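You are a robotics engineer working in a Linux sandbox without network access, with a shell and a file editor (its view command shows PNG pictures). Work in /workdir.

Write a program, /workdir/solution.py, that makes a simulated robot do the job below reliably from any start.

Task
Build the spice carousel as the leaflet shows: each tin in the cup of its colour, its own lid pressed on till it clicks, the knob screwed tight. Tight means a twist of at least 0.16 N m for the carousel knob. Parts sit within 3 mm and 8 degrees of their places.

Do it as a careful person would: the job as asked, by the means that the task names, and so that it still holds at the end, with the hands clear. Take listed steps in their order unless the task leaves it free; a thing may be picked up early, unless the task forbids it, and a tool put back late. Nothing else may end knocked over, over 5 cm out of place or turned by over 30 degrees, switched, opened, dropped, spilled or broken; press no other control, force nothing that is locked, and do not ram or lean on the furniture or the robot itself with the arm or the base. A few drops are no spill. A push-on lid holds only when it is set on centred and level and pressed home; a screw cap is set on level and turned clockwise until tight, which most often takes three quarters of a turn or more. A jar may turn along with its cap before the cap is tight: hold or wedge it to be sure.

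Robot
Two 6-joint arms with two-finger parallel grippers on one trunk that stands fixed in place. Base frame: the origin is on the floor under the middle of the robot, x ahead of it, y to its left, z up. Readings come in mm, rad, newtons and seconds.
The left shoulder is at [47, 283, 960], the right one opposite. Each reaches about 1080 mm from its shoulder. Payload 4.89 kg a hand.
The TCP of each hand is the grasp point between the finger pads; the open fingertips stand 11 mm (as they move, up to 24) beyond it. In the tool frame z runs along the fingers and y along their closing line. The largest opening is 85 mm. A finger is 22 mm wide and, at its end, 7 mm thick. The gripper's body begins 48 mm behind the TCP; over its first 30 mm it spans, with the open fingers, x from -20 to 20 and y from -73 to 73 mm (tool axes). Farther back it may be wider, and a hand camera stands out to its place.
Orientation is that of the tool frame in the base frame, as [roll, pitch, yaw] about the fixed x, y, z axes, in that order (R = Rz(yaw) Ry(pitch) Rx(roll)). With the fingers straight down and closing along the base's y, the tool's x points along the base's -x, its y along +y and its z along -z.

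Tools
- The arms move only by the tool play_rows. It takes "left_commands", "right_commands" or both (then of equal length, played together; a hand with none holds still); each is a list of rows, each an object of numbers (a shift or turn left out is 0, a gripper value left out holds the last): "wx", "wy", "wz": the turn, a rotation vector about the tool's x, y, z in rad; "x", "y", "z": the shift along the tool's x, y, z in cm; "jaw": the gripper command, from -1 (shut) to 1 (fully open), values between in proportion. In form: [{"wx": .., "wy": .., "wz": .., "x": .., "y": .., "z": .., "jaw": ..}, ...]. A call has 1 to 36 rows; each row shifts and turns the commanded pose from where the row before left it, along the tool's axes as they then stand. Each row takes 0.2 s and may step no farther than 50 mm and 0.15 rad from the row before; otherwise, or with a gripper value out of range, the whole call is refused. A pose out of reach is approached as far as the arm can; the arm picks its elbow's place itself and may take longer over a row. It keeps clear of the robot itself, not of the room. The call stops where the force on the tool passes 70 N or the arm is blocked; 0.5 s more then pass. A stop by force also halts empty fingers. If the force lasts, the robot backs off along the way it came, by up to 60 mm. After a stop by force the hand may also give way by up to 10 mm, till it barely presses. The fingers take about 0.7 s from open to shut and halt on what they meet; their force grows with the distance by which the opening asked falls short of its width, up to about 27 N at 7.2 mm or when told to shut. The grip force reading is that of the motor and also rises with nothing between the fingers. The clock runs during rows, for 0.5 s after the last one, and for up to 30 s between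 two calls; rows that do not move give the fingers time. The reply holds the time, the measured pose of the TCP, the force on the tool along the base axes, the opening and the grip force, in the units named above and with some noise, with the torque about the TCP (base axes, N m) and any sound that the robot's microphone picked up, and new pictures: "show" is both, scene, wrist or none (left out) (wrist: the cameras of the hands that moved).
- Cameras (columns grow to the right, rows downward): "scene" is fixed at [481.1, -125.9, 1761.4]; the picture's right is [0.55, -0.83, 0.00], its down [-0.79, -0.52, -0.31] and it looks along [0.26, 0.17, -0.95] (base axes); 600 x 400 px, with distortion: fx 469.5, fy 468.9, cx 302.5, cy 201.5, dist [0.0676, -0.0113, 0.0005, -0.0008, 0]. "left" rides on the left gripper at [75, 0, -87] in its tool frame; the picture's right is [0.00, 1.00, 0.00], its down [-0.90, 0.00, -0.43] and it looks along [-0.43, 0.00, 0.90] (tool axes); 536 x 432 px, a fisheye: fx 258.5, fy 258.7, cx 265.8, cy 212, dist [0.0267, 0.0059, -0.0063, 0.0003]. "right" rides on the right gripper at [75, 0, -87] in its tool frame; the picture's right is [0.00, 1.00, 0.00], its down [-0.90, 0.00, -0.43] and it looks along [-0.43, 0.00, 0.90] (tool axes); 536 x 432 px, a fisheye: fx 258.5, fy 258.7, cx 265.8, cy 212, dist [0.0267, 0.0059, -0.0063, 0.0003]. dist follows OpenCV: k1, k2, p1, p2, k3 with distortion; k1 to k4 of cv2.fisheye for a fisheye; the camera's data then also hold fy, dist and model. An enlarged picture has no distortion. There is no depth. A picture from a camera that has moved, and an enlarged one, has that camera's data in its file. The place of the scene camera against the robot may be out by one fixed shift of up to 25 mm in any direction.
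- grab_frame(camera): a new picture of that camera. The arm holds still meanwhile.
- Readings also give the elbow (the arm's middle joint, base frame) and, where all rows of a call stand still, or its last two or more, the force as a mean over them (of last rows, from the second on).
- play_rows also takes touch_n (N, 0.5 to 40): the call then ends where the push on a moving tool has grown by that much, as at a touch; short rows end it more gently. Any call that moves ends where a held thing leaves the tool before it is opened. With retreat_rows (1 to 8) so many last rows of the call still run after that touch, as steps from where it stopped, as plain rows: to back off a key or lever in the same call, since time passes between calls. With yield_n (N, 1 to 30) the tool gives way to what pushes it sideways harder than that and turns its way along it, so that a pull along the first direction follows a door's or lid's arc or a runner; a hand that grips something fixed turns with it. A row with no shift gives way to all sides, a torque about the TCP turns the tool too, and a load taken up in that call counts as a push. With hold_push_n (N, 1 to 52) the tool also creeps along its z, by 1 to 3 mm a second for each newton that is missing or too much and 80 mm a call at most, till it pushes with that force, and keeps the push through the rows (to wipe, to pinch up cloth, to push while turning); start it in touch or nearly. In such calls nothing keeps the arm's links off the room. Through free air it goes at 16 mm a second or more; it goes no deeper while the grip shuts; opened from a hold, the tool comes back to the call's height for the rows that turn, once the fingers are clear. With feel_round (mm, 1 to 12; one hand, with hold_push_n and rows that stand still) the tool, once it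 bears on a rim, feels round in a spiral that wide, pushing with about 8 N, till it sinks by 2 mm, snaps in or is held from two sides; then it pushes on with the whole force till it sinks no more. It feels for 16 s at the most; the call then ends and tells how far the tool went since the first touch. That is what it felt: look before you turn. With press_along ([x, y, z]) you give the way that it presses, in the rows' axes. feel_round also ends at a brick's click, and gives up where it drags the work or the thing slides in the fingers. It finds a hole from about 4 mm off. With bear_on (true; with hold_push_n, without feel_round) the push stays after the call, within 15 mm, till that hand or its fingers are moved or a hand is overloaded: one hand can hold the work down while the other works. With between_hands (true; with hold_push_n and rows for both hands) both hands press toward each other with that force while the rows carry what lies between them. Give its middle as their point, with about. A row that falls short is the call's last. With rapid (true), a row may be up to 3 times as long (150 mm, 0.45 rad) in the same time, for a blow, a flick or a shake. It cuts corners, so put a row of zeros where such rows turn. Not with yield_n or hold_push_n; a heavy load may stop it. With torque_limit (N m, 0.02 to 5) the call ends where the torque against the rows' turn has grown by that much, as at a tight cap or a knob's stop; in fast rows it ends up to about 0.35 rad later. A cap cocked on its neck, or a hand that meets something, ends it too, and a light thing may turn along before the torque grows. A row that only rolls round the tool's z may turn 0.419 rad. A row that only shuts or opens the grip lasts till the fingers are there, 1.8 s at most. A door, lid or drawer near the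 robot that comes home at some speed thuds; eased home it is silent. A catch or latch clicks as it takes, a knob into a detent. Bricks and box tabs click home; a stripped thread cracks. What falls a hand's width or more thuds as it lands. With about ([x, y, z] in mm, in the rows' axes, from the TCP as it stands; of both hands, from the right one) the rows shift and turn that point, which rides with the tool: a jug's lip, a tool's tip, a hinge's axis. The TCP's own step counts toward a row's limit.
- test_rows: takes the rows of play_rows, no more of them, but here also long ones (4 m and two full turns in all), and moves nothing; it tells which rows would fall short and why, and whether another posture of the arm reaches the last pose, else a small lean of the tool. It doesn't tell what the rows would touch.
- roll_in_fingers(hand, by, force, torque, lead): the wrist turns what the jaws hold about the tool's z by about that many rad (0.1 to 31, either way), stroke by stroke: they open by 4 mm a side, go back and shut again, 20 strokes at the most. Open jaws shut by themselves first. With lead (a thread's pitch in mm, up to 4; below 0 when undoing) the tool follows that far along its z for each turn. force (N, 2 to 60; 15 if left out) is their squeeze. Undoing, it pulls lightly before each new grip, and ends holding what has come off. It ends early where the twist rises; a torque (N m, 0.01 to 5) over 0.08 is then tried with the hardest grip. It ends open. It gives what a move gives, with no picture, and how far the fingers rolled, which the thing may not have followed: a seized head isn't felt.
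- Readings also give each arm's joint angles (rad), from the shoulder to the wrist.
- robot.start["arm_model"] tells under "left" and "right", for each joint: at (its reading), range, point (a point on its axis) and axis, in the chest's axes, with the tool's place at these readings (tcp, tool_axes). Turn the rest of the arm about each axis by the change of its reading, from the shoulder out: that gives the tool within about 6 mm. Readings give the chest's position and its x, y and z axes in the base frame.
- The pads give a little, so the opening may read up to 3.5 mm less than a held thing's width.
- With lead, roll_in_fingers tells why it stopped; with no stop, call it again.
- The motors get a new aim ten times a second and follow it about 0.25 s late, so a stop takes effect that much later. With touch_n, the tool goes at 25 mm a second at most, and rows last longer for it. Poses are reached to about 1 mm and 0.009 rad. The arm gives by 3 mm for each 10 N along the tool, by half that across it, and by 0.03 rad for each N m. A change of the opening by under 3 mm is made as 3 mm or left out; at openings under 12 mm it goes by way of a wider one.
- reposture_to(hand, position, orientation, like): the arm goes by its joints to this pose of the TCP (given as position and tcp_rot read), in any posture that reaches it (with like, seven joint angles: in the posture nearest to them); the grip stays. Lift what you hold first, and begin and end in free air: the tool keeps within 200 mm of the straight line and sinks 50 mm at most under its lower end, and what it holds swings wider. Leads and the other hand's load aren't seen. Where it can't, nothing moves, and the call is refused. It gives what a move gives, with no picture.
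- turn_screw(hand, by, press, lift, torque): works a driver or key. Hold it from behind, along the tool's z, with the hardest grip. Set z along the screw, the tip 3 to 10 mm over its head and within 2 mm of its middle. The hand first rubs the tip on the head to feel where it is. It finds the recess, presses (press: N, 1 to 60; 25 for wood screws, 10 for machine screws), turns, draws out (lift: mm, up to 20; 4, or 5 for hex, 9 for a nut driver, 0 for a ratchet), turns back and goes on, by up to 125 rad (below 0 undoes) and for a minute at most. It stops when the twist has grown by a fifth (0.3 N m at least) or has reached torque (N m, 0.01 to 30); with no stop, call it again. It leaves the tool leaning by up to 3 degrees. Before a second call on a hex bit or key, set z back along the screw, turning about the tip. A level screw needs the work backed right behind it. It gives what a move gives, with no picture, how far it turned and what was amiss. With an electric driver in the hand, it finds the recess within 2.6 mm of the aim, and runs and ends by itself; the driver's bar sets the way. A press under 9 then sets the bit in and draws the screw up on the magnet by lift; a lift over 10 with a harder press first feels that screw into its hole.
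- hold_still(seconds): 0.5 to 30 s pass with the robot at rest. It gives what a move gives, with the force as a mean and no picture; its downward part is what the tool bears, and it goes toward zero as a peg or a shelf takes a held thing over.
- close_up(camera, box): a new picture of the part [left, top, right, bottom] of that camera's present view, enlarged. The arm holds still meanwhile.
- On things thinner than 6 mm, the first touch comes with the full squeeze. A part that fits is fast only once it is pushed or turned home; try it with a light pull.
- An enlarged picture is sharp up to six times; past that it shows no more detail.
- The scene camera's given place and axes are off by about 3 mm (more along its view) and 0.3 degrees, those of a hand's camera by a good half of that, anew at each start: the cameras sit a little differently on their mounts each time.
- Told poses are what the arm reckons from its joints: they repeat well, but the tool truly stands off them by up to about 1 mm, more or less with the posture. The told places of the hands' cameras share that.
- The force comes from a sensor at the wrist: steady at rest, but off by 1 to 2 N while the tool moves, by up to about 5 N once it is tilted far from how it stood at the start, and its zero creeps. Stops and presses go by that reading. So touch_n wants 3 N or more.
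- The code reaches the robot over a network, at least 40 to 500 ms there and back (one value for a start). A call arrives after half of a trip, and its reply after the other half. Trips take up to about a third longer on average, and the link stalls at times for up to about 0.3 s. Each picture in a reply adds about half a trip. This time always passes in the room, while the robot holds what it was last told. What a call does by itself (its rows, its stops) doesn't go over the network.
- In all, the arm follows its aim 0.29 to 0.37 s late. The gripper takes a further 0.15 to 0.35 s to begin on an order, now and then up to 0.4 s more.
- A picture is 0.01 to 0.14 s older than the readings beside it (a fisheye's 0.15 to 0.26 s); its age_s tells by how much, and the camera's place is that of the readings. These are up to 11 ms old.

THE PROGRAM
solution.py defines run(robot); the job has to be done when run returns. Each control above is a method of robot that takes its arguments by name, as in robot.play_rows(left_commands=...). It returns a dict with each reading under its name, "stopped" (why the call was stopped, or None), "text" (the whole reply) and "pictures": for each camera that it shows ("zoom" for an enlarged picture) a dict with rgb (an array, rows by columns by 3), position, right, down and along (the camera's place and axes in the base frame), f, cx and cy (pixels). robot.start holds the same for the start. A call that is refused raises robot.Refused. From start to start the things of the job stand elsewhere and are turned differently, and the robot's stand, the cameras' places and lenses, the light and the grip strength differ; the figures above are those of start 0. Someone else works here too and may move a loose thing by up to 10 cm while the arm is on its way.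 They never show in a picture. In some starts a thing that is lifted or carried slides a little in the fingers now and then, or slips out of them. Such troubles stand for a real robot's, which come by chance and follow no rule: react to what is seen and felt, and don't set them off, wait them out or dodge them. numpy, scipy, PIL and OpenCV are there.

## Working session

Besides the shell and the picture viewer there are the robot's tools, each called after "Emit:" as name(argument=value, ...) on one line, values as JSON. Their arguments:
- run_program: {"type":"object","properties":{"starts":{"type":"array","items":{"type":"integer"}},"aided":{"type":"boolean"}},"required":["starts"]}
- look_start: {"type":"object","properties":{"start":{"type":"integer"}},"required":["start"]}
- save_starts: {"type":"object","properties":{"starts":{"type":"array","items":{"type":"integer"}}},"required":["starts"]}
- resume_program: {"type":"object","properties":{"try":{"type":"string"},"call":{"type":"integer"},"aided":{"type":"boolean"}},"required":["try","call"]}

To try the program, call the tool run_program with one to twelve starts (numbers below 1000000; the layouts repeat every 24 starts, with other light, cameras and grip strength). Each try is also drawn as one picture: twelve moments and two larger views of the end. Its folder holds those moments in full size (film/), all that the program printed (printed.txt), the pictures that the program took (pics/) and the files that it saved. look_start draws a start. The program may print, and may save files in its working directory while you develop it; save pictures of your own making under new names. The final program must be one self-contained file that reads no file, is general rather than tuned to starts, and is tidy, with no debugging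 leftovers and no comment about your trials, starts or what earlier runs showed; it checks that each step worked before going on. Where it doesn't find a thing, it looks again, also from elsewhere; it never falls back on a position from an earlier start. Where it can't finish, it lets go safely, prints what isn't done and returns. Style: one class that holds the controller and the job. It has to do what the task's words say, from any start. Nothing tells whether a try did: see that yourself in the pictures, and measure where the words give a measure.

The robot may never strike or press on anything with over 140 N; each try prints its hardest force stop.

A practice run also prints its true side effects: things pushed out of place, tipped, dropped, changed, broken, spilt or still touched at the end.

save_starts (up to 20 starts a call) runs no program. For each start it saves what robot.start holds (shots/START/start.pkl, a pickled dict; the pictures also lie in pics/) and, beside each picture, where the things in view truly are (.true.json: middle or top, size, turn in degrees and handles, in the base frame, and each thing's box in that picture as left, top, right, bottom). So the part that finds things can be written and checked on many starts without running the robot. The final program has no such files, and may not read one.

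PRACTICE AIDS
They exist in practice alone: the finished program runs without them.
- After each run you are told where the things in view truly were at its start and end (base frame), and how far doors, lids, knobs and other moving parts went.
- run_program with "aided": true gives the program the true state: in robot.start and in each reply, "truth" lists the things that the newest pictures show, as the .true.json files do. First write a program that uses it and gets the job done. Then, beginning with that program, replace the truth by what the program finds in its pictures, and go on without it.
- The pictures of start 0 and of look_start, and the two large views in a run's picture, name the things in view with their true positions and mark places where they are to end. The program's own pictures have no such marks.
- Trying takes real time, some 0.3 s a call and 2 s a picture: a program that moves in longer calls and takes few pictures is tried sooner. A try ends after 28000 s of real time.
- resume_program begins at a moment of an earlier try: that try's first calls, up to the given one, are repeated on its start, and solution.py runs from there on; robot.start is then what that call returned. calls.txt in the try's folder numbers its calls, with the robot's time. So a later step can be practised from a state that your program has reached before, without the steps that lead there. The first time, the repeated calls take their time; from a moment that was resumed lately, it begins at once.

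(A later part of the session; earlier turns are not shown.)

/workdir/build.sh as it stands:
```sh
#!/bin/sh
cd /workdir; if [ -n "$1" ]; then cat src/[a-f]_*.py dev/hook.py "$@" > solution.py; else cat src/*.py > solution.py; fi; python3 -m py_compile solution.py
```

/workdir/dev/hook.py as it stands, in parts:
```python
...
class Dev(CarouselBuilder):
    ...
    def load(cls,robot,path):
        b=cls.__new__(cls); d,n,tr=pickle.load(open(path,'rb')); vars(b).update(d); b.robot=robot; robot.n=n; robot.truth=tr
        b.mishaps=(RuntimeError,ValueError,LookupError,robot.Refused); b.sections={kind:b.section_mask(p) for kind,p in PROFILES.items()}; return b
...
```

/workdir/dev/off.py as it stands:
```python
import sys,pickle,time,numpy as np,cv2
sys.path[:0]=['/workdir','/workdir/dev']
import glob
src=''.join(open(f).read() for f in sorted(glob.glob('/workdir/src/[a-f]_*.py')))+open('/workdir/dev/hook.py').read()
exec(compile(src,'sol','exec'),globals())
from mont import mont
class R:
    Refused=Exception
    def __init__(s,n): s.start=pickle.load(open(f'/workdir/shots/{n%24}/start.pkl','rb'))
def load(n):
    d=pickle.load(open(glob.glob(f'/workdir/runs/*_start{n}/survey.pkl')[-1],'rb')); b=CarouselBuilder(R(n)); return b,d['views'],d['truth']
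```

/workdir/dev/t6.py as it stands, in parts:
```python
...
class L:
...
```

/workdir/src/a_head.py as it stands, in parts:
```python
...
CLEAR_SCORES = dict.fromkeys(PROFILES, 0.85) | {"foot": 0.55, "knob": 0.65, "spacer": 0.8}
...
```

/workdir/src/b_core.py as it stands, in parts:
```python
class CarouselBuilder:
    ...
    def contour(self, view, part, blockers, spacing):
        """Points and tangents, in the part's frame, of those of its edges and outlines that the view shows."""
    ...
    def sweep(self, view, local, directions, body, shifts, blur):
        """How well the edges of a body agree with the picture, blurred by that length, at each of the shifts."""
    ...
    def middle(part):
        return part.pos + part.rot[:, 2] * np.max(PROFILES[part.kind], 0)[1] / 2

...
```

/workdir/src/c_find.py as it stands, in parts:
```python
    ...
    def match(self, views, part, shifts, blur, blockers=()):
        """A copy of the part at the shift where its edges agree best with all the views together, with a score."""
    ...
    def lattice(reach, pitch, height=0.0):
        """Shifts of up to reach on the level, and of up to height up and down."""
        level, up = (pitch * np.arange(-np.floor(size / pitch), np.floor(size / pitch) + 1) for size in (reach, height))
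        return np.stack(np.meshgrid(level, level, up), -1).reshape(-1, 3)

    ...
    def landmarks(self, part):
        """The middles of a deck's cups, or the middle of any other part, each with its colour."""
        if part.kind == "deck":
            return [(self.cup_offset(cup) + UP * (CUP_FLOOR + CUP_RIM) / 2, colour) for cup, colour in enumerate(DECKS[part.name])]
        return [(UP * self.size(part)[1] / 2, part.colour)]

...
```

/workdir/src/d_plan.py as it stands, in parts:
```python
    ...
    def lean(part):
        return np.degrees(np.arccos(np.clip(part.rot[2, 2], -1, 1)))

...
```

```bash
cd /workdir; cat dev/hook.py dev/r1.py dev/t8.py dev/t6.py; ls runs/025_start102 | head -40; grep -E "MISHAP|fallen|survey" runs/025_start102/log.txt | cut -c1-260 | head -40
```

```text
# ======== dev hook ========
import pickle, os, json, time
NAMES={'carousel foot':('foot','foot'),'thrust washer':('washer','washer'),'spacer tube':('spacer','spacer'),'herb deck':('herb deck','deck'),'spice deck':('spice deck','deck'),
 'thyme tin':('green tin','open tin'),'sage tin':('teal tin','closed tin'),'basil tin':('purple tin','closed tin'),'chili tin':('red tin','open tin'),'annatto tin':('orange tin','open tin'),
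 'mustard tin':('yellow tin','closed tin'),'green tin lid':('green lid','lid'),'red tin lid':('red lid','lid'),'orange tin lid':('orange lid','lid'),'carousel knob':('knob','knob')}
class Spy:
    def __init__(s,robot,b=None):
        s.r=robot; s.start=robot.start; s.Refused=robot.Refused; s.n=0; s.f=open('log.txt','w',buffering=1); s.truth={}; s.note(robot.start)
    def note(s,r):
        t=r.get('truth') or []
        if isinstance(t,dict): t=t.get('things',[])
        for x in t: s.truth[NAMES.get(x['name'],(x['name'],))[0]]=x
    def log(s,*a): print(*a,file=s.f)
    def __getattr__(s,name):
        def f(**k):
            r=getattr(s.r,name)(**k); s.n+=1; s.note(r)
            if name!='close_up':
                h=k.get('hand') or ('left' if 'left_commands' in k else 'right')
                rows=k.get(h+'_commands',[])
                o={a:b for a,b in k.items() if 'commands' not in a}
                snd=[l for l in r['text'].split('\n') if not l.startswith(('left_','right_','time_s','chest','truth','stopped in','left joints','right joints'))]
                s.log(f"  #{s.n} {r.get('time_s')} {name[:4]} {h[0]} n={len(rows)} {o or ''} p={r.get(h+'_position')} F={r.get(h+'_force')} T={r.get(h+'_wrist_torque')} gap={r.get(h+'_finger_gap')} {(r['stopped'] or '').replace('the force on the tool changed by as much as was asked','TOUCH').split('; the commanded')[0]} | {' '.join(snd)[:400]}")
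            return r
        return f
class Dev(CarouselBuilder):
    pic=0
    def fit(self,view,part,*a,**k):
        q=super().fit(view,part,*a,**k)
        if getattr(self,'quiet',0): return q
        t=self.robot.truth.get(part.name); held=any(h.held is self.kit[part.name] for h in self.hands.values())
        Dev.pic+=1
        self.robot.log(f"  fit {self.robot.n} {part.name}{' (held)' if held else ''} d={(q.pos-part.pos).round(1)} rot={np.degrees(Rotation.from_matrix(q.rot@part.rot.T).as_rotvec()).round(1)} sc={q.score:.2f} n={q.edge_count} mid={self.middle(q).round(1)}", f"true={t['centre']} tilt={t['tilt']}" if t else '')
        im=np.ascontiguousarray(view.rgb[...,::-1]); blockers=list(a[2]) if len(a)>2 else []
        pts,_=self.contour(view,q,blockers,2.0)
        for u in self.project(view,pts@q.rot.T+q.pos): cv2.circle(im,tuple(np.round(u).astype(int).tolist()),1,(255,0,255),-1)
        cv2.putText(im,f"{self.robot.n} {part.name} {q.score:.2f}",(4,22),0,.7,(255,255,0),2)
        cv2.imwrite(f"f{self.robot.n:03d}_{Dev.pic:03d}.jpg",im)
        return q
    def plan(self,part,*a,**k):
        t=time.process_time(); p=super().plan(part,*a,**k)
        self.robot.log('  plan',part.name,p.hand and (p.hand.name,p.grasp.round(0).astype(int).tolist(),p.goal.round(0).astype(int).tolist(),round(float(p.cost),1)),round(time.process_time()-t,1))
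        return p
    def place_foot(self,p): self.save('foot'); return super().place_foot(p)
    def fit_on(self,p): self.save(p.name.replace(' ','_')); return super().fit_on(p)
    def press_lid(self,p): self.save(p.name.replace(' ','_')); return super().press_lid(p)
    def screw_knob(self,p): self.save('knob'); return super().screw_knob(p)
    def inspect(self,place,radius):
        V=super().inspect(place,radius); self.close.append((place,[SimpleNamespace(**vars(v)|dict(slopes={})) for v in V])); return V
    def find_fallen(self,views,part,places,known):
        self.close=[]; t=time.process_time(); q=super().find_fallen(views,part,places,known); T=self.robot.truth.get(part.name); C=self.close; del self.close
        self.robot.log(f'  fallen {self.robot.n} {part.name} sc={q.score:.2f} cpu={time.process_time()-t:.0f} places={len(C)}/{len(places)}', f'mid={self.middle(q).round()} lean={self.lean(q):.0f}' if q.score else '', f"true={T['centre']} tilt={T['tilt']}" if T else '')
        pickle.dump(dict(close=C,part=part,places=places,known=known,truth=T,result=q),open(f'fallen{self.robot.n}.pkl','wb'))
        ims=[]
        for place,V in C[:3]:
            row=[]
            for v in V:
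                im=np.ascontiguousarray(v.rgb[...,::-1])
                if q.score:
                    for u in self.project(v,self.contour(v,q,known,2.0)[0]@q.rot.T+q.pos): cv2.circle(im,tuple(np.round(u).astype(int).tolist()),1,(255,0,255),-1)
                row.append(cv2.resize(im,(360,360),interpolation=cv2.INTER_AREA))
            ims.append(np.hstack(row+[np.zeros((360,360,3),np.uint8)]*(4-len(row))))
        if ims: cv2.imwrite(f'fallen{self.robot.n}.jpg',np.vstack(ims))
        return q
    def free_hand(self):
        import traceback
        e=traceback.format_exc(); self.robot.log('!! MISHAP',e.splitlines()[-1] if 'RuntimeError' in e else e); self.save(f'mishap{self.robot.n}'); return super().free_hand()
    def calibrate(self,h):
        super().calibrate(h); self.robot.log('  cal',h.name,round(h.calibration,2),h.camera_shift.round(1))
    def recognise(self,views,found):
        had=set(found); t=time.process_time(); before=pickle.dumps((self.snapshot(),found)); super().recognise(views,found); T=self.robot.truth
        for v in views: v.slopes={}; v.patches={}
        pickle.dump(dict(views=[SimpleNamespace(**{**vars(v),'bare':None}) for v in views],truth=T,before=before),open(f'survey{self.robot.n}.pkl','wb'))
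        self.robot.log(f'  survey {self.robot.n} table={self.table:.1f} cpu={time.process_time()-t:.0f} missing={[n for n in self.kit if n not in found]}',
            ' '.join(f"{n}:{p.score:.2f}/{np.linalg.norm(self.middle(p)-T[n]['centre']) if n in T else -1:.0f}/{self.lean(p):.0f}v{T[n]['tilt'] if n in T else -1}" for n,p in found.items() if n not in had and not self.unmoved(p)))
    def snapshot(self):
        d={k:v for k,v in vars(self).items() if k not in('robot','sections','mishaps')}; d['state']={k:v for k,v in d['state'].items() if k not in('pictures',)}; return d
    def save(self,tag):
        pickle.dump((self.snapshot(),self.robot.n,self.robot.truth),open(f'ck_{tag}.pkl','wb')); self.robot.log(f'== ck {tag} call {self.robot.n}')
    @classmethod
    def load(cls,robot,path):
        b=cls.__new__(cls); d,n,tr=pickle.load(open(path,'rb')); vars(b).update(d); b.robot=robot; robot.n=n; robot.truth=tr
        b.mishaps=(RuntimeError,ValueError,LookupError,robot.Refused); b.sections={kind:b.section_mask(p) for kind,p in PROFILES.items()}; return b
def true_parts(b,T):
    b.table=740.; cl=[]
    for n,t in T.items():
        kinds={v[0]:v[1] for v in NAMES.values()}
        if n not in kinds: cl.append((*t['centre'][:2],t['size'][0]/2,t['foot_top_z'][1],0)); continue
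        p=SimpleNamespace(name=n,kind=kinds[n],colour=KIT[n][1],steady=False,pos=np.array([*t['centre'][:2],740.]),rot=np.eye(3),seated=False)
        if p.kind=='deck': p.rot=b.turn(UP,t['yaw']+DECK_YAW[n])
        if n=='knob':
            p.rot=b.turn(UP,t['yaw']+KNOB_YAW)@b.turn([0,1,0],83); p.pos=np.array(t['centre'],float)-32*p.rot[:,2]
        b.parts[n]=p
    b.clutter=np.array(cl).reshape(-1,5)
DECK_YAW={'herb deck':150,'spice deck':330}; KNOB_YAW=180
def run(robot):
    import traceback
    b=Dev(Spy(robot))
    try: b.build(); b.save('end')
    except Exception as e:
        print('CRASH',repr(e)); b.robot.log(traceback.format_exc())
from t6 import *
import glob
Dev.find_fallen=CarouselBuilder.find_fallen
for f in sorted(glob.glob('/workdir/runs/023_*/fallen*.pkl'))[int(sys.argv[1])::2]:
    b,d=get(f); T=d['truth']; p=d['part']; run=os.path.dirname(f); n=int(f.split('fallen')[1][:-4])
    sv=min((int(x.split('survey')[1][:-4]) for x in glob.glob(run+'/survey*.pkl') if int(x.split('survey')[1][:-4])>=n))
    S=pickle.load(open(f'{run}/survey{sv}.pkl','rb')); V=S['views']; vars(b).update(pickle.loads(S['before'])[0])
    if p.kind=='deck':
        for v in V: v.bare=b.bare_map(v)
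    C=[c for c in d['close']]; it=iter(C); b.inspect=lambda place,r: next(it)[1]
    t=time.process_time(); q=b.find_fallen(V,p,[c[0] for c in C],d['known']); o=d['result']
    e=lambda q: f"{q.score:.2f} err={np.linalg.norm(b.middle(q)-T['centre']):.0f} lean={b.lean(q):.0f}" if q.score else '0'
    print(f[-24:],p.name,'tilt',T['tilt'],'| old',e(o),'| new',e(q),f'cpu {time.process_time()-t:.0f}',flush=True)
from off import *
import os; os.chdir('/tmp')
class L:
    Refused=Exception; n=0
    def log(s,*a): print(*a)
def get(f):
    run=os.path.dirname(f); b=Dev.load(L(),run+'/ck_foot.pkl'); d=pickle.load(open(f,'rb'))
    for _,V in d['close']:
        for v in V: v.slopes={}; v.patches={}
    return b,d
if __name__=='__main__':
    b,d=get('/workdir/runs/023_start81/fallen233.pkl'); T=d['truth']; print(T)
    p=d['part']
    for place,V in d['close'][:2]:
        print(place)
        bl=[o for o in d['known'] if np.linalg.norm(o.pos-place)<170]
        R=[]
        for h in range(0,360,10):
            q=b.posed(p,b.turn(UP,h)@b.turn([0,1,0],87),np.array(T['centre'][:2],float))
            q=b.align(V,lambda view,body:b.contour(view,body,bl,3.0),q,np.diag([5,5,5,.2,.2,.2]),b.middle(q),[4,3.5,3,2.5,2,1.5,1.2,1,1])
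            q=b.match(V,q,np.zeros((1,3)),.5,bl); R.append((q.score,b.colour_match(V,q,bl),h,b.heading(q),b.lean(q),b.middle(q),b.overlap(q,bl)))
        for r in sorted(R,key=lambda r:-r[0])[:6]: print([np.round(x,2) for x in r])
calls.txt
ck_mishap219.pkl
ck_mishap45.pkl
ck_mishap46.pkl
ck_mishap47.pkl
f029_001.jpg
f035_002.jpg
f035_003.jpg
f041_004.jpg
f045_005.jpg
f207_006.jpg
f213_007.jpg
f213_008.jpg
f219_009.jpg
f223_010.jpg
f229_011.jpg
f229_012.jpg
f235_013.jpg
f239_014.jpg
f245_015.jpg
f245_016.jpg
f251_017.jpg
fallen118.jpg
fallen118.pkl
fallen126.jpg
fallen126.pkl
fallen176.jpg
fallen176.pkl
fallen185.jpg
fallen185.pkl
film
film.png
log.txt
pics
printed.txt
solution.py
survey185.pkl
survey203.pkl
survey26.pkl
  survey 26 table=739.8 cpu=17 missing=[] red lid:1.03/1/0v0 green lid:1.01/0/0v0 orange lid:1.01/1/0v0 green tin:0.99/1/0v0 spice deck:0.99/1/0v0 herb deck:0.99/1/0v0 orange tin:0.98/1/0v0 washer:0.98/1/0v0 yellow tin:0.98/1/0v0 purple tin:0.95/1/0v0 teal tin
!! MISHAP RuntimeError: the green tin is not where it was seen
!! MISHAP RuntimeError: there is no way to take the yellow tin
!! MISHAP RuntimeError: there is no way to take the green lid
  fallen 118 knob sc=0.59 cpu=27 places=6/6 mid=[ 736. -242.  755.] lean=83 true=[736.0, -242.0, 754.0] tilt=83
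  fallen 126 yellow tin sc=0.83 cpu=5 places=1/7 mid=[ 804. -163.  766.] lean=0 true=[803.0, -163.0, 766.0] tilt=0
  fallen 176 green tin sc=0.66 cpu=39 places=7/7 mid=[763. -27. 762.] lean=91 true=[762.0, -28.0, 762.0] tilt=90
  fallen 185 green lid sc=1.01 cpu=4 places=1/7 mid=[786.  62. 746.] lean=0 true=[785.0, 62.0, 746.0] tilt=0
  survey 185 table=739.8 cpu=100 missing=['knob'] green lid:1.01/1/0v0 yellow tin:0.83/1/0v0 green tin:0.71/1/90v90
  survey 203 table=739.8 cpu=5 missing=[] 
!! MISHAP RuntimeError: the green tin is not where it was seen
```

View /workdir/runs/025_start102/fallen176.jpg

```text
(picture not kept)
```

View /workdir/runs/025_start102/fallen118.jpg

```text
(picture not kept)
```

```bash
cd /workdir; cp -r src /tmp/src_v3; cat > dev/t11.py <<'E'
from t6 import *
import glob
def new(b,V,q,bl,reach=2,pitch=1,blur=.5):
    tot=cnt=0
    for v in V:
        local,d=b.contour(v,q,list(bl),4.0)
        if len(local)>=12:
            tot+=len(local)*b.sweep(v,local,d,q,b.lattice(reach,pitch,reach),blur).max(); cnt+=len(local)
    return tot/(cnt+20)/CLEAR_SCORES[q.kind]
for f in sorted(glob.glob('/workdir/runs/02[345]_*/fallen*.pkl')):
    try:
        run=os.path.dirname(f); ck=glob.glob(run+'/ck_*.pkl')[0]; b=Dev.load(L(),ck); d=pickle.load(open(f,'rb'))
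    except Exception as e: print(f,e); continue
    q=d['result']; T=d['truth']
    if not q.score or not d['close']: continue
    for _,V in d['close']:
        for v in V: v.slopes={}
    place,V=min(d['close'],key=lambda c: np.linalg.norm(c[0]-(q.pos+q.rot@b.landmarks(q)[0][0])))
    bl=[o for o in d['known'] if np.linalg.norm(o.pos-place)<170]
    old=b.match(V,q,np.zeros((1,3)),.5,bl).score
    print(f[-24:],q.name,'err %.0f lean %.0f v %s'%(np.linalg.norm(b.middle(q)-T['centre']),b.lean(q),T['tilt']),'sc %.2f edge old %.2f new1 %.2f new2 %.2f'%(q.score,old,new(b,V,q,bl,1,1),new(b,V,q,bl,2,1)),flush=True)
E
./build.sh dev/r1.py; cd dev; OMP_NUM_THREADS=1 timeout 550 python3 t11.py
```

```text
23_start72/fallen105.pkl purple tin err 2 lean 0 v 0 sc 0.98 edge old 0.91 new1 1.01 new2 1.02
23_start72/fallen173.pkl purple tin err 2 lean 87 v 87 sc 0.90 edge old 0.90 new1 0.93 new2 0.93
23_start72/fallen287.pkl green tin err 1 lean 91 v 90 sc 0.79 edge old 0.79 new1 0.80 new2 0.80
23_start72/fallen296.pkl green lid err 1 lean 0 v 0 sc 1.01 edge old 0.99 new1 1.01 new2 1.01
23_start72/fallen304.pkl orange lid err 1 lean 0 v 0 sc 1.01 edge old 1.01 new1 1.02 new2 1.02
23_start72/fallen399.pkl teal tin err 2 lean 0 v 0 sc 0.95 edge old 0.94 new1 0.98 new2 0.98
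23_start72/fallen471.pkl green lid err 856 lean 19 v 180 sc 0.73 edge old 0.73 new1 0.83 new2 0.84
23_start72/fallen545.pkl green lid err 856 lean 159 v 180 sc 0.71 edge old 0.71 new1 0.81 new2 0.85
23_start72/fallen619.pkl green lid err 882 lean 157 v 180 sc 0.57 edge old 0.57 new1 0.62 new2 0.63
23_start72/fallen678.pkl green lid err 883 lean 177 v 180 sc 0.55 edge old 0.55 new1 0.67 new2 0.69
023_start72/fallen97.pkl herb deck err 1 lean 9 v 9 sc 0.99 edge old 0.94 new1 1.03 new2 1.03
23_start73/fallen155.pkl washer err 1 lean 0 v 0 sc 0.79 edge old 0.74 new1 1.00 new2 1.02
23_start73/fallen206.pkl herb deck err 2 lean 0 v 0 sc 0.99 edge old 0.97 new1 1.04 new2 1.05
23_start73/fallen286.pkl purple tin err 731 lean 172 v 87 sc 0.59 edge old 0.59 new1 0.68 new2 0.72
23_start73/fallen340.pkl purple tin err 743 lean 13 v 87 sc 0.77 edge old 0.77 new1 0.79 new2 0.83
23_start73/fallen401.pkl purple tin err 742 lean 15 v 87 sc 0.65 edge old 0.65 new1 0.77 new2 0.79
23_start73/fallen464.pkl purple tin err 744 lean 7 v 87 sc 0.75 edge old 0.71 new1 0.76 new2 0.76
023_start73/fallen65.pkl foot err 2 lean 0 v 0 sc 0.81 edge old 0.79 new1 0.85 new2 0.88
23_start74/fallen125.pkl herb deck err 1 lean 0 v 0 sc 1.04 edge old 1.04 new1 1.04 new2 1.04
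23_start74/fallen180.pkl purple tin err 1 lean 0 v 0 sc 0.91 edge old 0.91 new1 1.00 new2 1.00
23_start74/fallen235.pkl green tin err 0 lean 0 v 0 sc 0.98 edge old 0.92 new1 1.02 new2 1.02
23_start74/fallen304.pkl teal tin err 171 lean 15 v 87 sc 0.88 edge old 0.88 new1 0.90 new2 0.90
23_start74/fallen371.pkl teal tin err 0 lean 87 v 87 sc 0.81 edge old 0.82 new1 0.91 new2 0.92
23_start74/fallen458.pkl green lid err 1 lean 0 v 0 sc 1.00 edge old 0.99 new1 1.00 new2 1.01
23_start74/fallen532.pkl spice deck err 2 lean 0 v 0 sc 1.03 edge old 1.03 new1 1.03 new2 1.03
23_start74/fallen621.pkl orange tin err 1 lean 87 v 90 sc 0.69 edge old 0.68 new1 0.74 new2 0.77
23_start74/fallen702.pkl yellow tin err 1 lean 180 v 180 sc 0.94 edge old 0.93 new1 0.96 new2 0.97
23_start74/fallen725.pkl yellow tin err 1 lean 179 v 180 sc 0.95 edge old 0.89 new1 0.97 new2 0.97
023_start74/fallen76.pkl washer err 1 lean 0 v 0 sc 0.95 edge old 0.95 new1 1.02 new2 1.02
23_start74/fallen767.pkl yellow tin err 1 lean 179 v 180 sc 0.97 edge old 0.97 new1 1.01 new2 1.01
23_start75/fallen134.pkl washer err 2286 lean 22 v 90 sc 0.54 edge old 0.51 new1 0.54 new2 0.58
23_start75/fallen142.pkl green tin err 1 lean 0 v 0 sc 1.03 edge old 1.03 new1 1.03 new2 1.03
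23_start75/fallen212.pkl washer err 2895 lean 24 v 90 sc 0.39 edge old 0.41 new1 0.43 new2 0.43
23_start75/fallen277.pkl washer err 2290 lean 13 v 90 sc 0.50 edge old 0.50 new1 0.56 new2 0.56
23_start75/fallen339.pkl washer err 2699 lean 56 v 90 sc 0.36 edge old 0.36 new1 0.42 new2 0.45
23_start75/fallen401.pkl washer err 2288 lean 19 v 90 sc 0.48 edge old 0.48 new1 0.54 new2 0.54
23_start75/fallen461.pkl washer err 2700 lean 56 v 90 sc 0.39 edge old 0.39 new1 0.44 new2 0.46
023_start75/fallen63.pkl foot err 2 lean 0 v 0 sc 0.91 edge old 0.90 new1 0.94 new2 0.97
23_start76/fallen124.pkl washer err 1 lean 0 v 0 sc 0.75 edge old 0.71 new1 0.81 new2 0.82
23_start76/fallen156.pkl herb deck err 1 lean 0 v 0 sc 1.00 edge old 0.89 new1 1.02 new2 1.02
23_start76/fallen268.pkl green lid err 2 lean 0 v 0 sc 0.89 edge old 0.77 new1 0.97 new2 0.99
23_start76/fallen333.pkl spacer err 2 lean 0 v 0 sc 0.78 edge old 0.82 new1 0.91 new2 0.91
23_start76/fallen363.pkl spice deck err 1 lean 0 v 0 sc 1.04 edge old 1.00 new1 1.06 new2 1.06
23_start76/fallen445.pkl orange tin err 1 lean 0 v 2 sc 0.97 edge old 0.85 new1 0.98 new2 0.99
23_start76/fallen481.pkl yellow tin err 2 lean 0 v 0 sc 0.99 edge old 0.85 new1 1.01 new2 1.02
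23_start76/fallen569.pkl red lid err 133 lean 171 v 103 sc 0.51 edge old 0.51 new1 0.60 new2 0.64
23_start76/fallen625.pkl red lid err 133 lean 169 v 103 sc 0.59 edge old 0.59 new1 0.63 new2 0.63
23_start76/fallen687.pkl red lid err 133 lean 171 v 103 sc 0.53 edge old 0.53 new1 0.62 new2 0.66
23_start76/fallen744.pkl red lid err 135 lean 169 v 103 sc 0.56 edge old 0.56 new1 0.62 new2 0.65
23_start76/fallen808.pkl red lid err 3 lean 78 v 103 sc 0.91 edge old 0.91 new1 0.91 new2 0.92
23_start77/fallen150.pkl herb deck err 2 lean 0 v 0 sc 0.97 edge old 0.97 new1 1.04 new2 1.05
23_start77/fallen165.pkl yellow tin err 388 lean 147 v 0 sc 0.61 edge old 0.40 new1 0.49 new2 0.53
23_start77/fallen191.pkl yellow tin err 388 lean 7 v 0 sc 0.84 edge old 0.84 new1 0.84 new2 0.84
23_start77/fallen257.pkl yellow tin err 1 lean 0 v 0 sc 0.89 edge old 0.87 new1 1.00 new2 1.01
23_start77/fallen288.pkl purple tin err 1 lean 91 v 91 sc 0.76 edge old 0.76 new1 0.89 new2 0.90
23_start77/fallen331.pkl purple tin err 1 lean 0 v 0 sc 0.99 edge old 0.92 new1 0.99 new2 0.99
23_start77/fallen409.pkl green tin err 2 lean 124 v 55 sc 0.74 edge old 0.74 new1 0.78 new2 0.78
23_start77/fallen455.pkl green tin err 1 lean 55 v 55 sc 0.82 edge old 0.69 new1 0.72 new2 0.72
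23_start77/fallen508.pkl green tin err 1 lean 55 v 55 sc 0.79 edge old 0.72 new1 0.74 new2 0.74
023_start77/fallen97.pkl washer err 1 lean 0 v 0 sc 0.95 edge old 0.96 new1 0.97 new2 0.97
23_start78/fallen132.pkl washer err 2 lean 0 v 0 sc 0.80 edge old 0.80 new1 0.83 new2 0.84
23_start78/fallen167.pkl herb deck err 0 lean 23 v 23 sc 1.01 edge old 1.00 new1 1.01 new2 1.02
23_start78/fallen238.pkl purple tin err 2 lean 63 v 64 sc 0.90 edge old 0.90 new1 0.93 new2 0.93
23_start78/fallen271.pkl green tin err 1 lean 0 v 0 sc 0.98 edge old 0.95 new1 0.99 new2 0.99
23_start78/fallen275.pkl purple tin err 1 lean 0 v 0 sc 0.95 edge old 0.87 new1 0.96 new2 0.96
23_start78/fallen346.pkl teal tin err 1 lean 0 v 0 sc 1.00 edge old 0.88 new1 1.01 new2 1.01
23_start78/fallen390.pkl teal tin err 1 lean 87 v 87 sc 0.91 edge old 0.68 new1 0.95 new2 0.95
023_start78/fallen61.pkl foot err 1 lean 0 v 0 sc 1.04 edge old 0.84 new1 0.98 new2 1.04
23_start81/fallen129.pkl herb deck err 1 lean 0 v 0 sc 1.04 edge old 1.03 new1 1.05 new2 1.05
23_start81/fallen233.pkl purple tin err 287 lean 16 v 87 sc 0.70 edge old 0.70 new1 0.77 new2 0.78
23_start81/fallen317.pkl purple tin err 287 lean 18 v 87 sc 0.70 edge old 0.70 new1 0.76 new2 0.77
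23_start81/fallen403.pkl purple tin err 286 lean 17 v 87 sc 0.77 edge old 0.77 new1 0.81 new2 0.82
023_start81/fallen76.pkl washer err 1 lean 0 v 0 sc 0.98 edge old 0.95 new1 1.01 new2 1.01
4_start100/fallen101.pkl red tin err 1 lean 0 v 0 sc 1.04 edge old 0.79 new1 0.99 new2 1.00
4_start100/fallen162.pkl purple tin err 1 lean 87 v 87 sc 0.93 edge old 0.78 new1 0.94 new2 0.94
4_start100/fallen241.pkl green tin err 1 lean 90 v 90 sc 0.88 edge old 0.84 new1 0.86 new2 0.86
4_start100/fallen335.pkl teal tin err 1 lean 86 v 87 sc 0.90 edge old 0.73 new1 0.92 new2 0.94
4_start100/fallen402.pkl green lid err 1 lean 0 v 0 sc 1.00 edge old 0.99 new1 1.02 new2 1.02
4_start100/fallen453.pkl spacer err 1 lean 0 v 0 sc 0.93 edge old 0.92 new1 0.96 new2 0.97
4_start100/fallen503.pkl spice deck err 1 lean 0 v 0 sc 1.00 edge old 0.99 new1 1.06 new2 1.07
4_start100/fallen577.pkl orange tin err 1 lean 0 v 0 sc 1.06 edge old 1.01 new1 1.02 new2 1.02
24_start100/fallen93.pkl herb deck err 1 lean 0 v 0 sc 1.03 edge old 0.97 new1 1.02 new2 1.03
4_start101/fallen132.pkl purple tin err 1 lean 0 v 0 sc 0.88 edge old 0.88 new1 1.02 new2 1.02
4_start101/fallen206.pkl teal tin err 1 lean 0 v 0 sc 0.89 edge old 0.90 new1 1.04 new2 1.04
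4_start101/fallen240.pkl teal tin err 1 lean 0 v 0 sc 0.89 edge old 0.88 new1 1.01 new2 1.02
4_start101/fallen315.pkl spacer err 821 lean 84 v 90 sc 0.41 edge old 0.41 new1 0.48 new2 0.48
4_start101/fallen350.pkl spacer err 777 lean 34 v 90 sc 0.62 edge old 0.62 new1 0.62 new2 0.62
4_start101/fallen380.pkl spacer err 767 lean 89 v 90 sc 0.39 edge old 0.39 new1 0.46 new2 0.46
4_start101/fallen413.pkl spacer err 765 lean 87 v 90 sc 0.40 edge old 0.40 new1 0.41 new2 0.46
4_start101/fallen443.pkl spacer err 829 lean 82 v 90 sc 0.59 edge old 0.59 new1 0.59 new2 0.59
4_start101/fallen472.pkl spacer err 1025 lean 20 v 90 sc 0.34 edge old 0.29 new1 0.34 new2 0.38
4_start101/fallen505.pkl spacer err 770 lean 84 v 90 sc 0.55 edge old 0.55 new1 0.55 new2 0.56
4_start101/fallen539.pkl spacer err 765 lean 87 v 90 sc 0.35 edge old 0.35 new1 0.36 new2 0.36
24_start96/fallen127.pkl herb deck err 1 lean 0 v 0 sc 0.99 edge old 0.96 new1 1.03 new2 1.03
24_start96/fallen200.pkl purple tin err 2 lean 87 v 87 sc 0.87 edge old 0.85 new1 0.88 new2 0.88
24_start96/fallen324.pkl green lid err 1 lean 0 v 0 sc 1.02 edge old 1.02 new1 1.02 new2 1.02
24_start96/fallen359.pkl green lid err 0 lean 0 v 0 sc 1.02 edge old 1.01 new1 1.02 new2 1.02
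24_start96/fallen412.pkl spacer err 1 lean 0 v 0 sc 0.97 edge old 0.95 new1 0.99 new2 1.00
24_start96/fallen504.pkl orange tin err 1 lean 0 v 0 sc 1.07 edge old 0.99 new1 1.02 new2 1.02
24_start96/fallen596.pkl orange lid err 1 lean 0 v 0 sc 1.01 edge old 1.02 new1 1.02 new2 1.02
24_start96/fallen653.pkl knob err 1 lean 83 v 83 sc 1.00 edge old 0.91 new1 1.07 new2 1.07
024_start96/fallen77.pkl washer err 1 lean 0 v 0 sc 1.03 edge old 1.02 new1 1.03 new2 1.03
4_start97/fallen1090.pkl orange lid err 238 lean 9 v 90 sc 0.44 edge old 0.42 new1 0.47 new2 0.49
4_start97/fallen1147.pkl orange lid err 214 lean 155 v 90 sc 0.56 edge old 0.57 new1 0.62 new2 0.63
4_start97/fallen1202.pkl orange lid err 238 lean 8 v 90 sc 0.45 edge old 0.42 new1 0.47 new2 0.51
4_start97/fallen1260.pkl orange lid err 272 lean 88 v 90 sc 0.48 edge old 0.48 new1 0.49 new2 0.49
4_start97/fallen1317.pkl orange lid err 238 lean 8 v 90 sc 0.44 edge old 0.41 new1 0.48 new2 0.49
4_start97/fallen1375.pkl orange lid err 212 lean 29 v 90 sc 0.57 edge old 0.57 new1 0.60 new2 0.61
4_start97/fallen1432.pkl orange lid err 238 lean 8 v 90 sc 0.44 edge old 0.41 new1 0.46 new2 0.50
4_start97/fallen1486.pkl orange lid err 272 lean 88 v 90 sc 0.49 edge old 0.49 new1 0.49 new2 0.50
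24_start97/fallen165.pkl purple tin err 2 lean 87 v 87 sc 0.74 edge old 0.58 new1 0.85 new2 0.88
24_start97/fallen289.pkl green tin err 1 lean 90 v 90 sc 0.84 edge old 0.78 new1 0.83 new2 0.83
24_start97/fallen420.pkl green lid err 1 lean 90 v 90 sc 0.93 edge old 0.91 new1 1.00 new2 1.01
24_start97/fallen523.pkl spacer err 2 lean 89 v 90 sc 0.76 edge old 0.64 new1 0.90 new2 0.92
24_start97/fallen610.pkl red tin err 1 lean 0 v 0 sc 1.04 edge old 0.99 new1 1.00 new2 1.00
24_start97/fallen687.pkl orange tin err 1 lean 90 v 90 sc 0.85 edge old 0.80 new1 0.82 new2 0.83
24_start97/fallen833.pkl yellow tin err 2 lean 87 v 87 sc 0.81 edge old 0.81 new1 0.92 new2 0.92
24_start97/fallen946.pkl red lid err 344 lean 27 v 90 sc 0.28 edge old 0.28 new1 0.34 new2 0.37
24_start97/fallen984.pkl red lid err 1 lean 90 v 90 sc 0.93 edge old 0.91 new1 0.99 new2 1.00
24_start98/fallen170.pkl green tin err 1 lean 0 v 0 sc 1.04 edge old 0.99 new1 1.02 new2 1.02
24_start98/fallen263.pkl spacer err 1 lean 0 v 0 sc 1.02 edge old 0.95 new1 1.03 new2 1.03
24_start98/fallen354.pkl orange tin err 1 lean 0 v 0 sc 1.05 edge old 0.99 new1 1.03 new2 1.03
24_start98/fallen464.pkl knob err 2 lean 83 v 83 sc 0.94 edge old 0.94 new1 0.99 new2 1.01
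4_start99/fallen1012.pkl orange lid err 547 lean 76 v 90 sc 0.30 edge old 0.30 new1 0.34 new2 0.35
4_start99/fallen1071.pkl orange lid err 569 lean 52 v 90 sc 0.36 edge old 0.38 new1 0.42 new2 0.45
4_start99/fallen1121.pkl orange lid err 548 lean 73 v 90 sc 0.49 edge old 0.49 new1 0.51 new2 0.51
4_start99/fallen1178.pkl orange lid err 153 lean 159 v 90 sc 0.25 edge old 0.25 new1 0.29 new2 0.30
4_start99/fallen1234.pkl orange lid err 544 lean 76 v 90 sc 0.32 edge old 0.32 new1 0.34 new2 0.36
24_start99/fallen155.pkl red tin err 1 lean 0 v 0 sc 1.04 edge old 0.94 new1 1.01 new2 1.01
24_start99/fallen164.pkl purple tin err 2 lean 87 v 87 sc 0.94 edge old 0.89 new1 0.96 new2 0.96
24_start99/fallen257.pkl green tin err 1 lean 90 v 90 sc 0.86 edge old 0.77 new1 0.85 new2 0.85
24_start99/fallen346.pkl teal tin err 1 lean 0 v 0 sc 0.99 edge old 0.87 new1 1.02 new2 1.03
24_start99/fallen400.pkl green lid err 1 lean 0 v 0 sc 0.98 edge old 0.98 new1 1.01 new2 1.01
24_start99/fallen462.pkl spacer err 1 lean 90 v 90 sc 0.85 edge old 0.79 new1 0.91 new2 0.91
24_start99/fallen564.pkl red tin err 1 lean 0 v 0 sc 1.05 edge old 0.93 new1 1.01 new2 1.01
24_start99/fallen641.pkl orange tin err 1 lean 91 v 90 sc 0.83 edge old 0.77 new1 0.81 new2 0.81
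24_start99/fallen719.pkl yellow tin err 2 lean 87 v 87 sc 0.94 edge old 0.92 new1 0.98 new2 0.98
024_start99/fallen76.pkl washer err 2 lean 0 v 0 sc 1.00 edge old 0.97 new1 1.01 new2 1.02
24_start99/fallen847.pkl orange lid err 569 lean 51 v 90 sc 0.34 edge old 0.38 new1 0.43 new2 0.46
24_start99/fallen899.pkl orange lid err 548 lean 73 v 90 sc 0.48 edge old 0.48 new1 0.50 new2 0.51
24_start99/fallen958.pkl orange lid err 207 lean 13 v 90 sc 0.42 edge old 0.46 new1 0.52 new2 0.54
5_start102/fallen118.pkl knob err 1 lean 83 v 83 sc 0.59 edge old 0.68 new1 1.05 new2 1.08
5_start102/fallen126.pkl yellow tin err 1 lean 0 v 0 sc 0.83 edge old 0.72 new1 0.99 new2 1.03
5_start102/fallen176.pkl green tin err 1 lean 91 v 90 sc 0.66 edge old 0.50 new1 0.72 new2 0.83
5_start102/fallen185.pkl green lid err 1 lean 0 v 0 sc 1.01 edge old 0.99 new1 1.01 new2 1.01
25_start104/fallen82.pkl green tin err 1 lean 0 v 0 sc 1.05 edge old 1.00 new1 1.01 new2 1.01
25_start104/fallen90.pkl teal tin err 2 lean 86 v 87 sc 0.91 edge old 0.91 new1 0.92 new2 0.92
25_start104/fallen98.pkl orange lid err 1 lean 0 v 0 sc 1.03 edge old 1.01 new1 1.04 new2 1.04
```

```bash
cd /workdir; grep -E "^  fit|cal " runs/025_start102/log.txt | cut -c1-200; sed -n '/#7[0-9] /p;/#8[0-9] /p' runs/025_start102/log.txt | cut -c1-170; ls runs/025_start102/pics | head -5; ls runs/025_start102/pics | wc -l; cat runs/025_start102/pics/$(ls runs/025_start102/pics | grep json | sed -n 30p)
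```

```text
  cal right 0.96 [-1.9 -0.3  3.4]
  cal left 0.92 [ 2.1  0.9 -1.1]
  fit 29 green tin d=[-0.5 -1.7  0.1] rot=[0. 0. 0.] sc=1.15 n=157 mid=[898.5 188.3 763.9] true=[899.0, 189.0, 764.0] tilt=0
  fit 35 green tin (held) d=[-0.3  0.7 -0.8] rot=[ 0.  0. -0.] sc=1.05 n=165 mid=[761.3 -26.7 829.9] true=[761.0, -27.0, 830.0] tilt=90
  fit 35 green tin (held) d=[  0.4  -0.3 -11. ] rot=[7.7 9.1 0. ] sc=0.90 n=122 mid=[762.4 -28.1 824.6] true=[761.0, -27.0, 830.0] tilt=90
  fit 41 green tin d=[-1.6  2.1  0.3] rot=[0.  0.  0.3] sc=1.06 n=263 mid=[760.1 -25.6 762. ] true=[762.0, -28.0, 762.0] tilt=90
  fit 45 green tin d=[ 0.8 -1.3 -0.3] rot=[ 0. -0.  0.] sc=0.61 n=218 mid=[760.9 -26.9 761.4] true=[762.0, -28.0, 762.0] tilt=90
  fit 207 green tin d=[-0.8  0.3 -0.2] rot=[-0.   0.  -1.7] sc=0.56 n=216 mid=[761.8 -28.2 761.1] true=[762.0, -28.0, 762.0] tilt=90
  fit 213 green tin (held) d=[ 0.4 -0.4  0.7] rot=[0. 0. 0.] sc=0.65 n=140 mid=[762.1 -28.2 834.5] true=[761.0, -27.0, 832.0] tilt=180
  fit 213 green tin (held) d=[ 3.8 -1.4  1. ] rot=[-1.2 -3.2  0. ] sc=0.61 n=146 mid=[764.1 -28.7 834.8] true=[761.0, -27.0, 832.0] tilt=180
  fit 219 green tin d=[ 1.4 -0.1  0.4] rot=[0. 0. 0.] sc=0.50 n=246 mid=[763.4 -28.6 764.2] true=[760.0, -27.0, 764.0] tilt=180
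  fit 223 yellow tin d=[ 0.5 -0.1  0.9] rot=[0. 0. 0.] sc=1.02 n=164 mid=[ 804.1 -162.7  766.5] true=[803.0, -163.0, 766.0] tilt=0
  fit 229 yellow tin (held) d=[-0.6  0.4  0.6] rot=[ 0. -0. -0.] sc=1.03 n=149 mid=[ 815.8 -165.9  835.9] true=[815.0, -166.0, 835.0] tilt=0
  fit 229 yellow tin (held) d=[-0.8  0.3  1. ] rot=[ 0.1 -0.1 -0. ] sc=1.06 n=149 mid=[ 815.5 -165.9  836.3] true=[815.0, -166.0, 835.0] tilt=0
  fit 235 yellow tin d=[ 0.3 -0.3  0.7] rot=[0. 0. 0.] sc=1.03 n=164 mid=[ 816.8 -165.8  766.4] true=[816.0, -166.0, 766.0] tilt=0
  fit 239 green lid d=[0.2 0.2 0.4] rot=[0. 0. 0.] sc=1.04 n=104 mid=[786.2  62.6 746.5] true=[785.0, 62.0, 746.0] tilt=0
  fit 245 green lid (held) d=[0.2 0.2 0.3] rot=[-0.1 -0.  -0. ] sc=1.04 n=97 mid=[786.   56.6 816. ] true=[786.0, 56.0, 816.0] tilt=0
  fit 245 green lid (held) d=[ 0.7 -1.7 -2.2] rot=[-15.   -5.5   0. ] sc=0.96 n=66 mid=[785.9  56.2 813.2] true=[786.0, 56.0, 816.0] tilt=0
  fit 251 green lid d=[0.6 0.1 0.6] rot=[0. 0. 0.] sc=1.07 n=104 mid=[786.9  55.9 746.7] true=[786.0, 56.0, 746.0] tilt=0
  #71 192.2 play r n=12  p=[688.9, -291.7, 884.3] F=[0.6, 0.4, 0.3] T=[-0.01, 0.11, -0.02] gap=85.2  | 
  #73 196.4 play r n=14  p=[688.5, -328.0, 948.6] F=[1.2, 1.3, 0.0] T=[-0.18, 0.18, 0.0] gap=85.2  | 
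  #75 200.3 play r n=13  p=[721.4, -339.6, 931.4] F=[0.7, 0.6, -0.8] T=[-0.07, 0.12, 0.06] gap=85.2  | 
  #77 213.8 play r n=36  p=[751.6, -195.3, 849.3] F=[-0.2, 0.2, 0.5] T=[0.01, -0.01, 0.03] gap=85.2  | 
  #79 217.9 play r n=14  p=[718.1, -208.5, 849.5] F=[0.7, 0.6, -0.2] T=[-0.04, 0.11, -0.03] gap=85.2  | 
  #81 221.7 play r n=12  p=[718.3, -243.2, 848.2] F=[0.8, 1.4, 0.4] T=[-0.19, 0.14, -0.01] gap=85.2  | 
  #83 225.9 play r n=15  p=[751.6, -255.6, 878.8] F=[0.4, 1.2, -0.4] T=[-0.17, 0.09, 0.04] gap=85.2  | 
  #85 239.7 play r n=36  p=[746.2, -279.9, 872.6] F=[-0.4, 0.6, -0.3] T=[-0.08, -0.03, 0.03] gap=85.2  | 
  #86 241.0 play r n=2  p=[746.2, -279.9, 872.7] F=[-0.4, 0.4, -0.2] T=[-0.04, -0.03, 0.03] gap=85.2  | 
  #88 244.7 play r n=12  p=[712.4, -291.7, 872.8] F=[0.9, -0.1, 0.3] T=[0.04, 0.16, -0.02] gap=85.2  | 
000_left.json
000_left.png
000_right.json
000_right.png
000_scene.json
198
{"position": [775.4, -102.3, 915.2], "right": [0.9667, -0.2558, -0.001], "down": [-0.1939, -0.7352, 0.6494], "along": [-0.1669, -0.6276, -0.7604], "f": 727.3, "cx": 272.1, "cy": 347.9, "age_s": 0.224}
```

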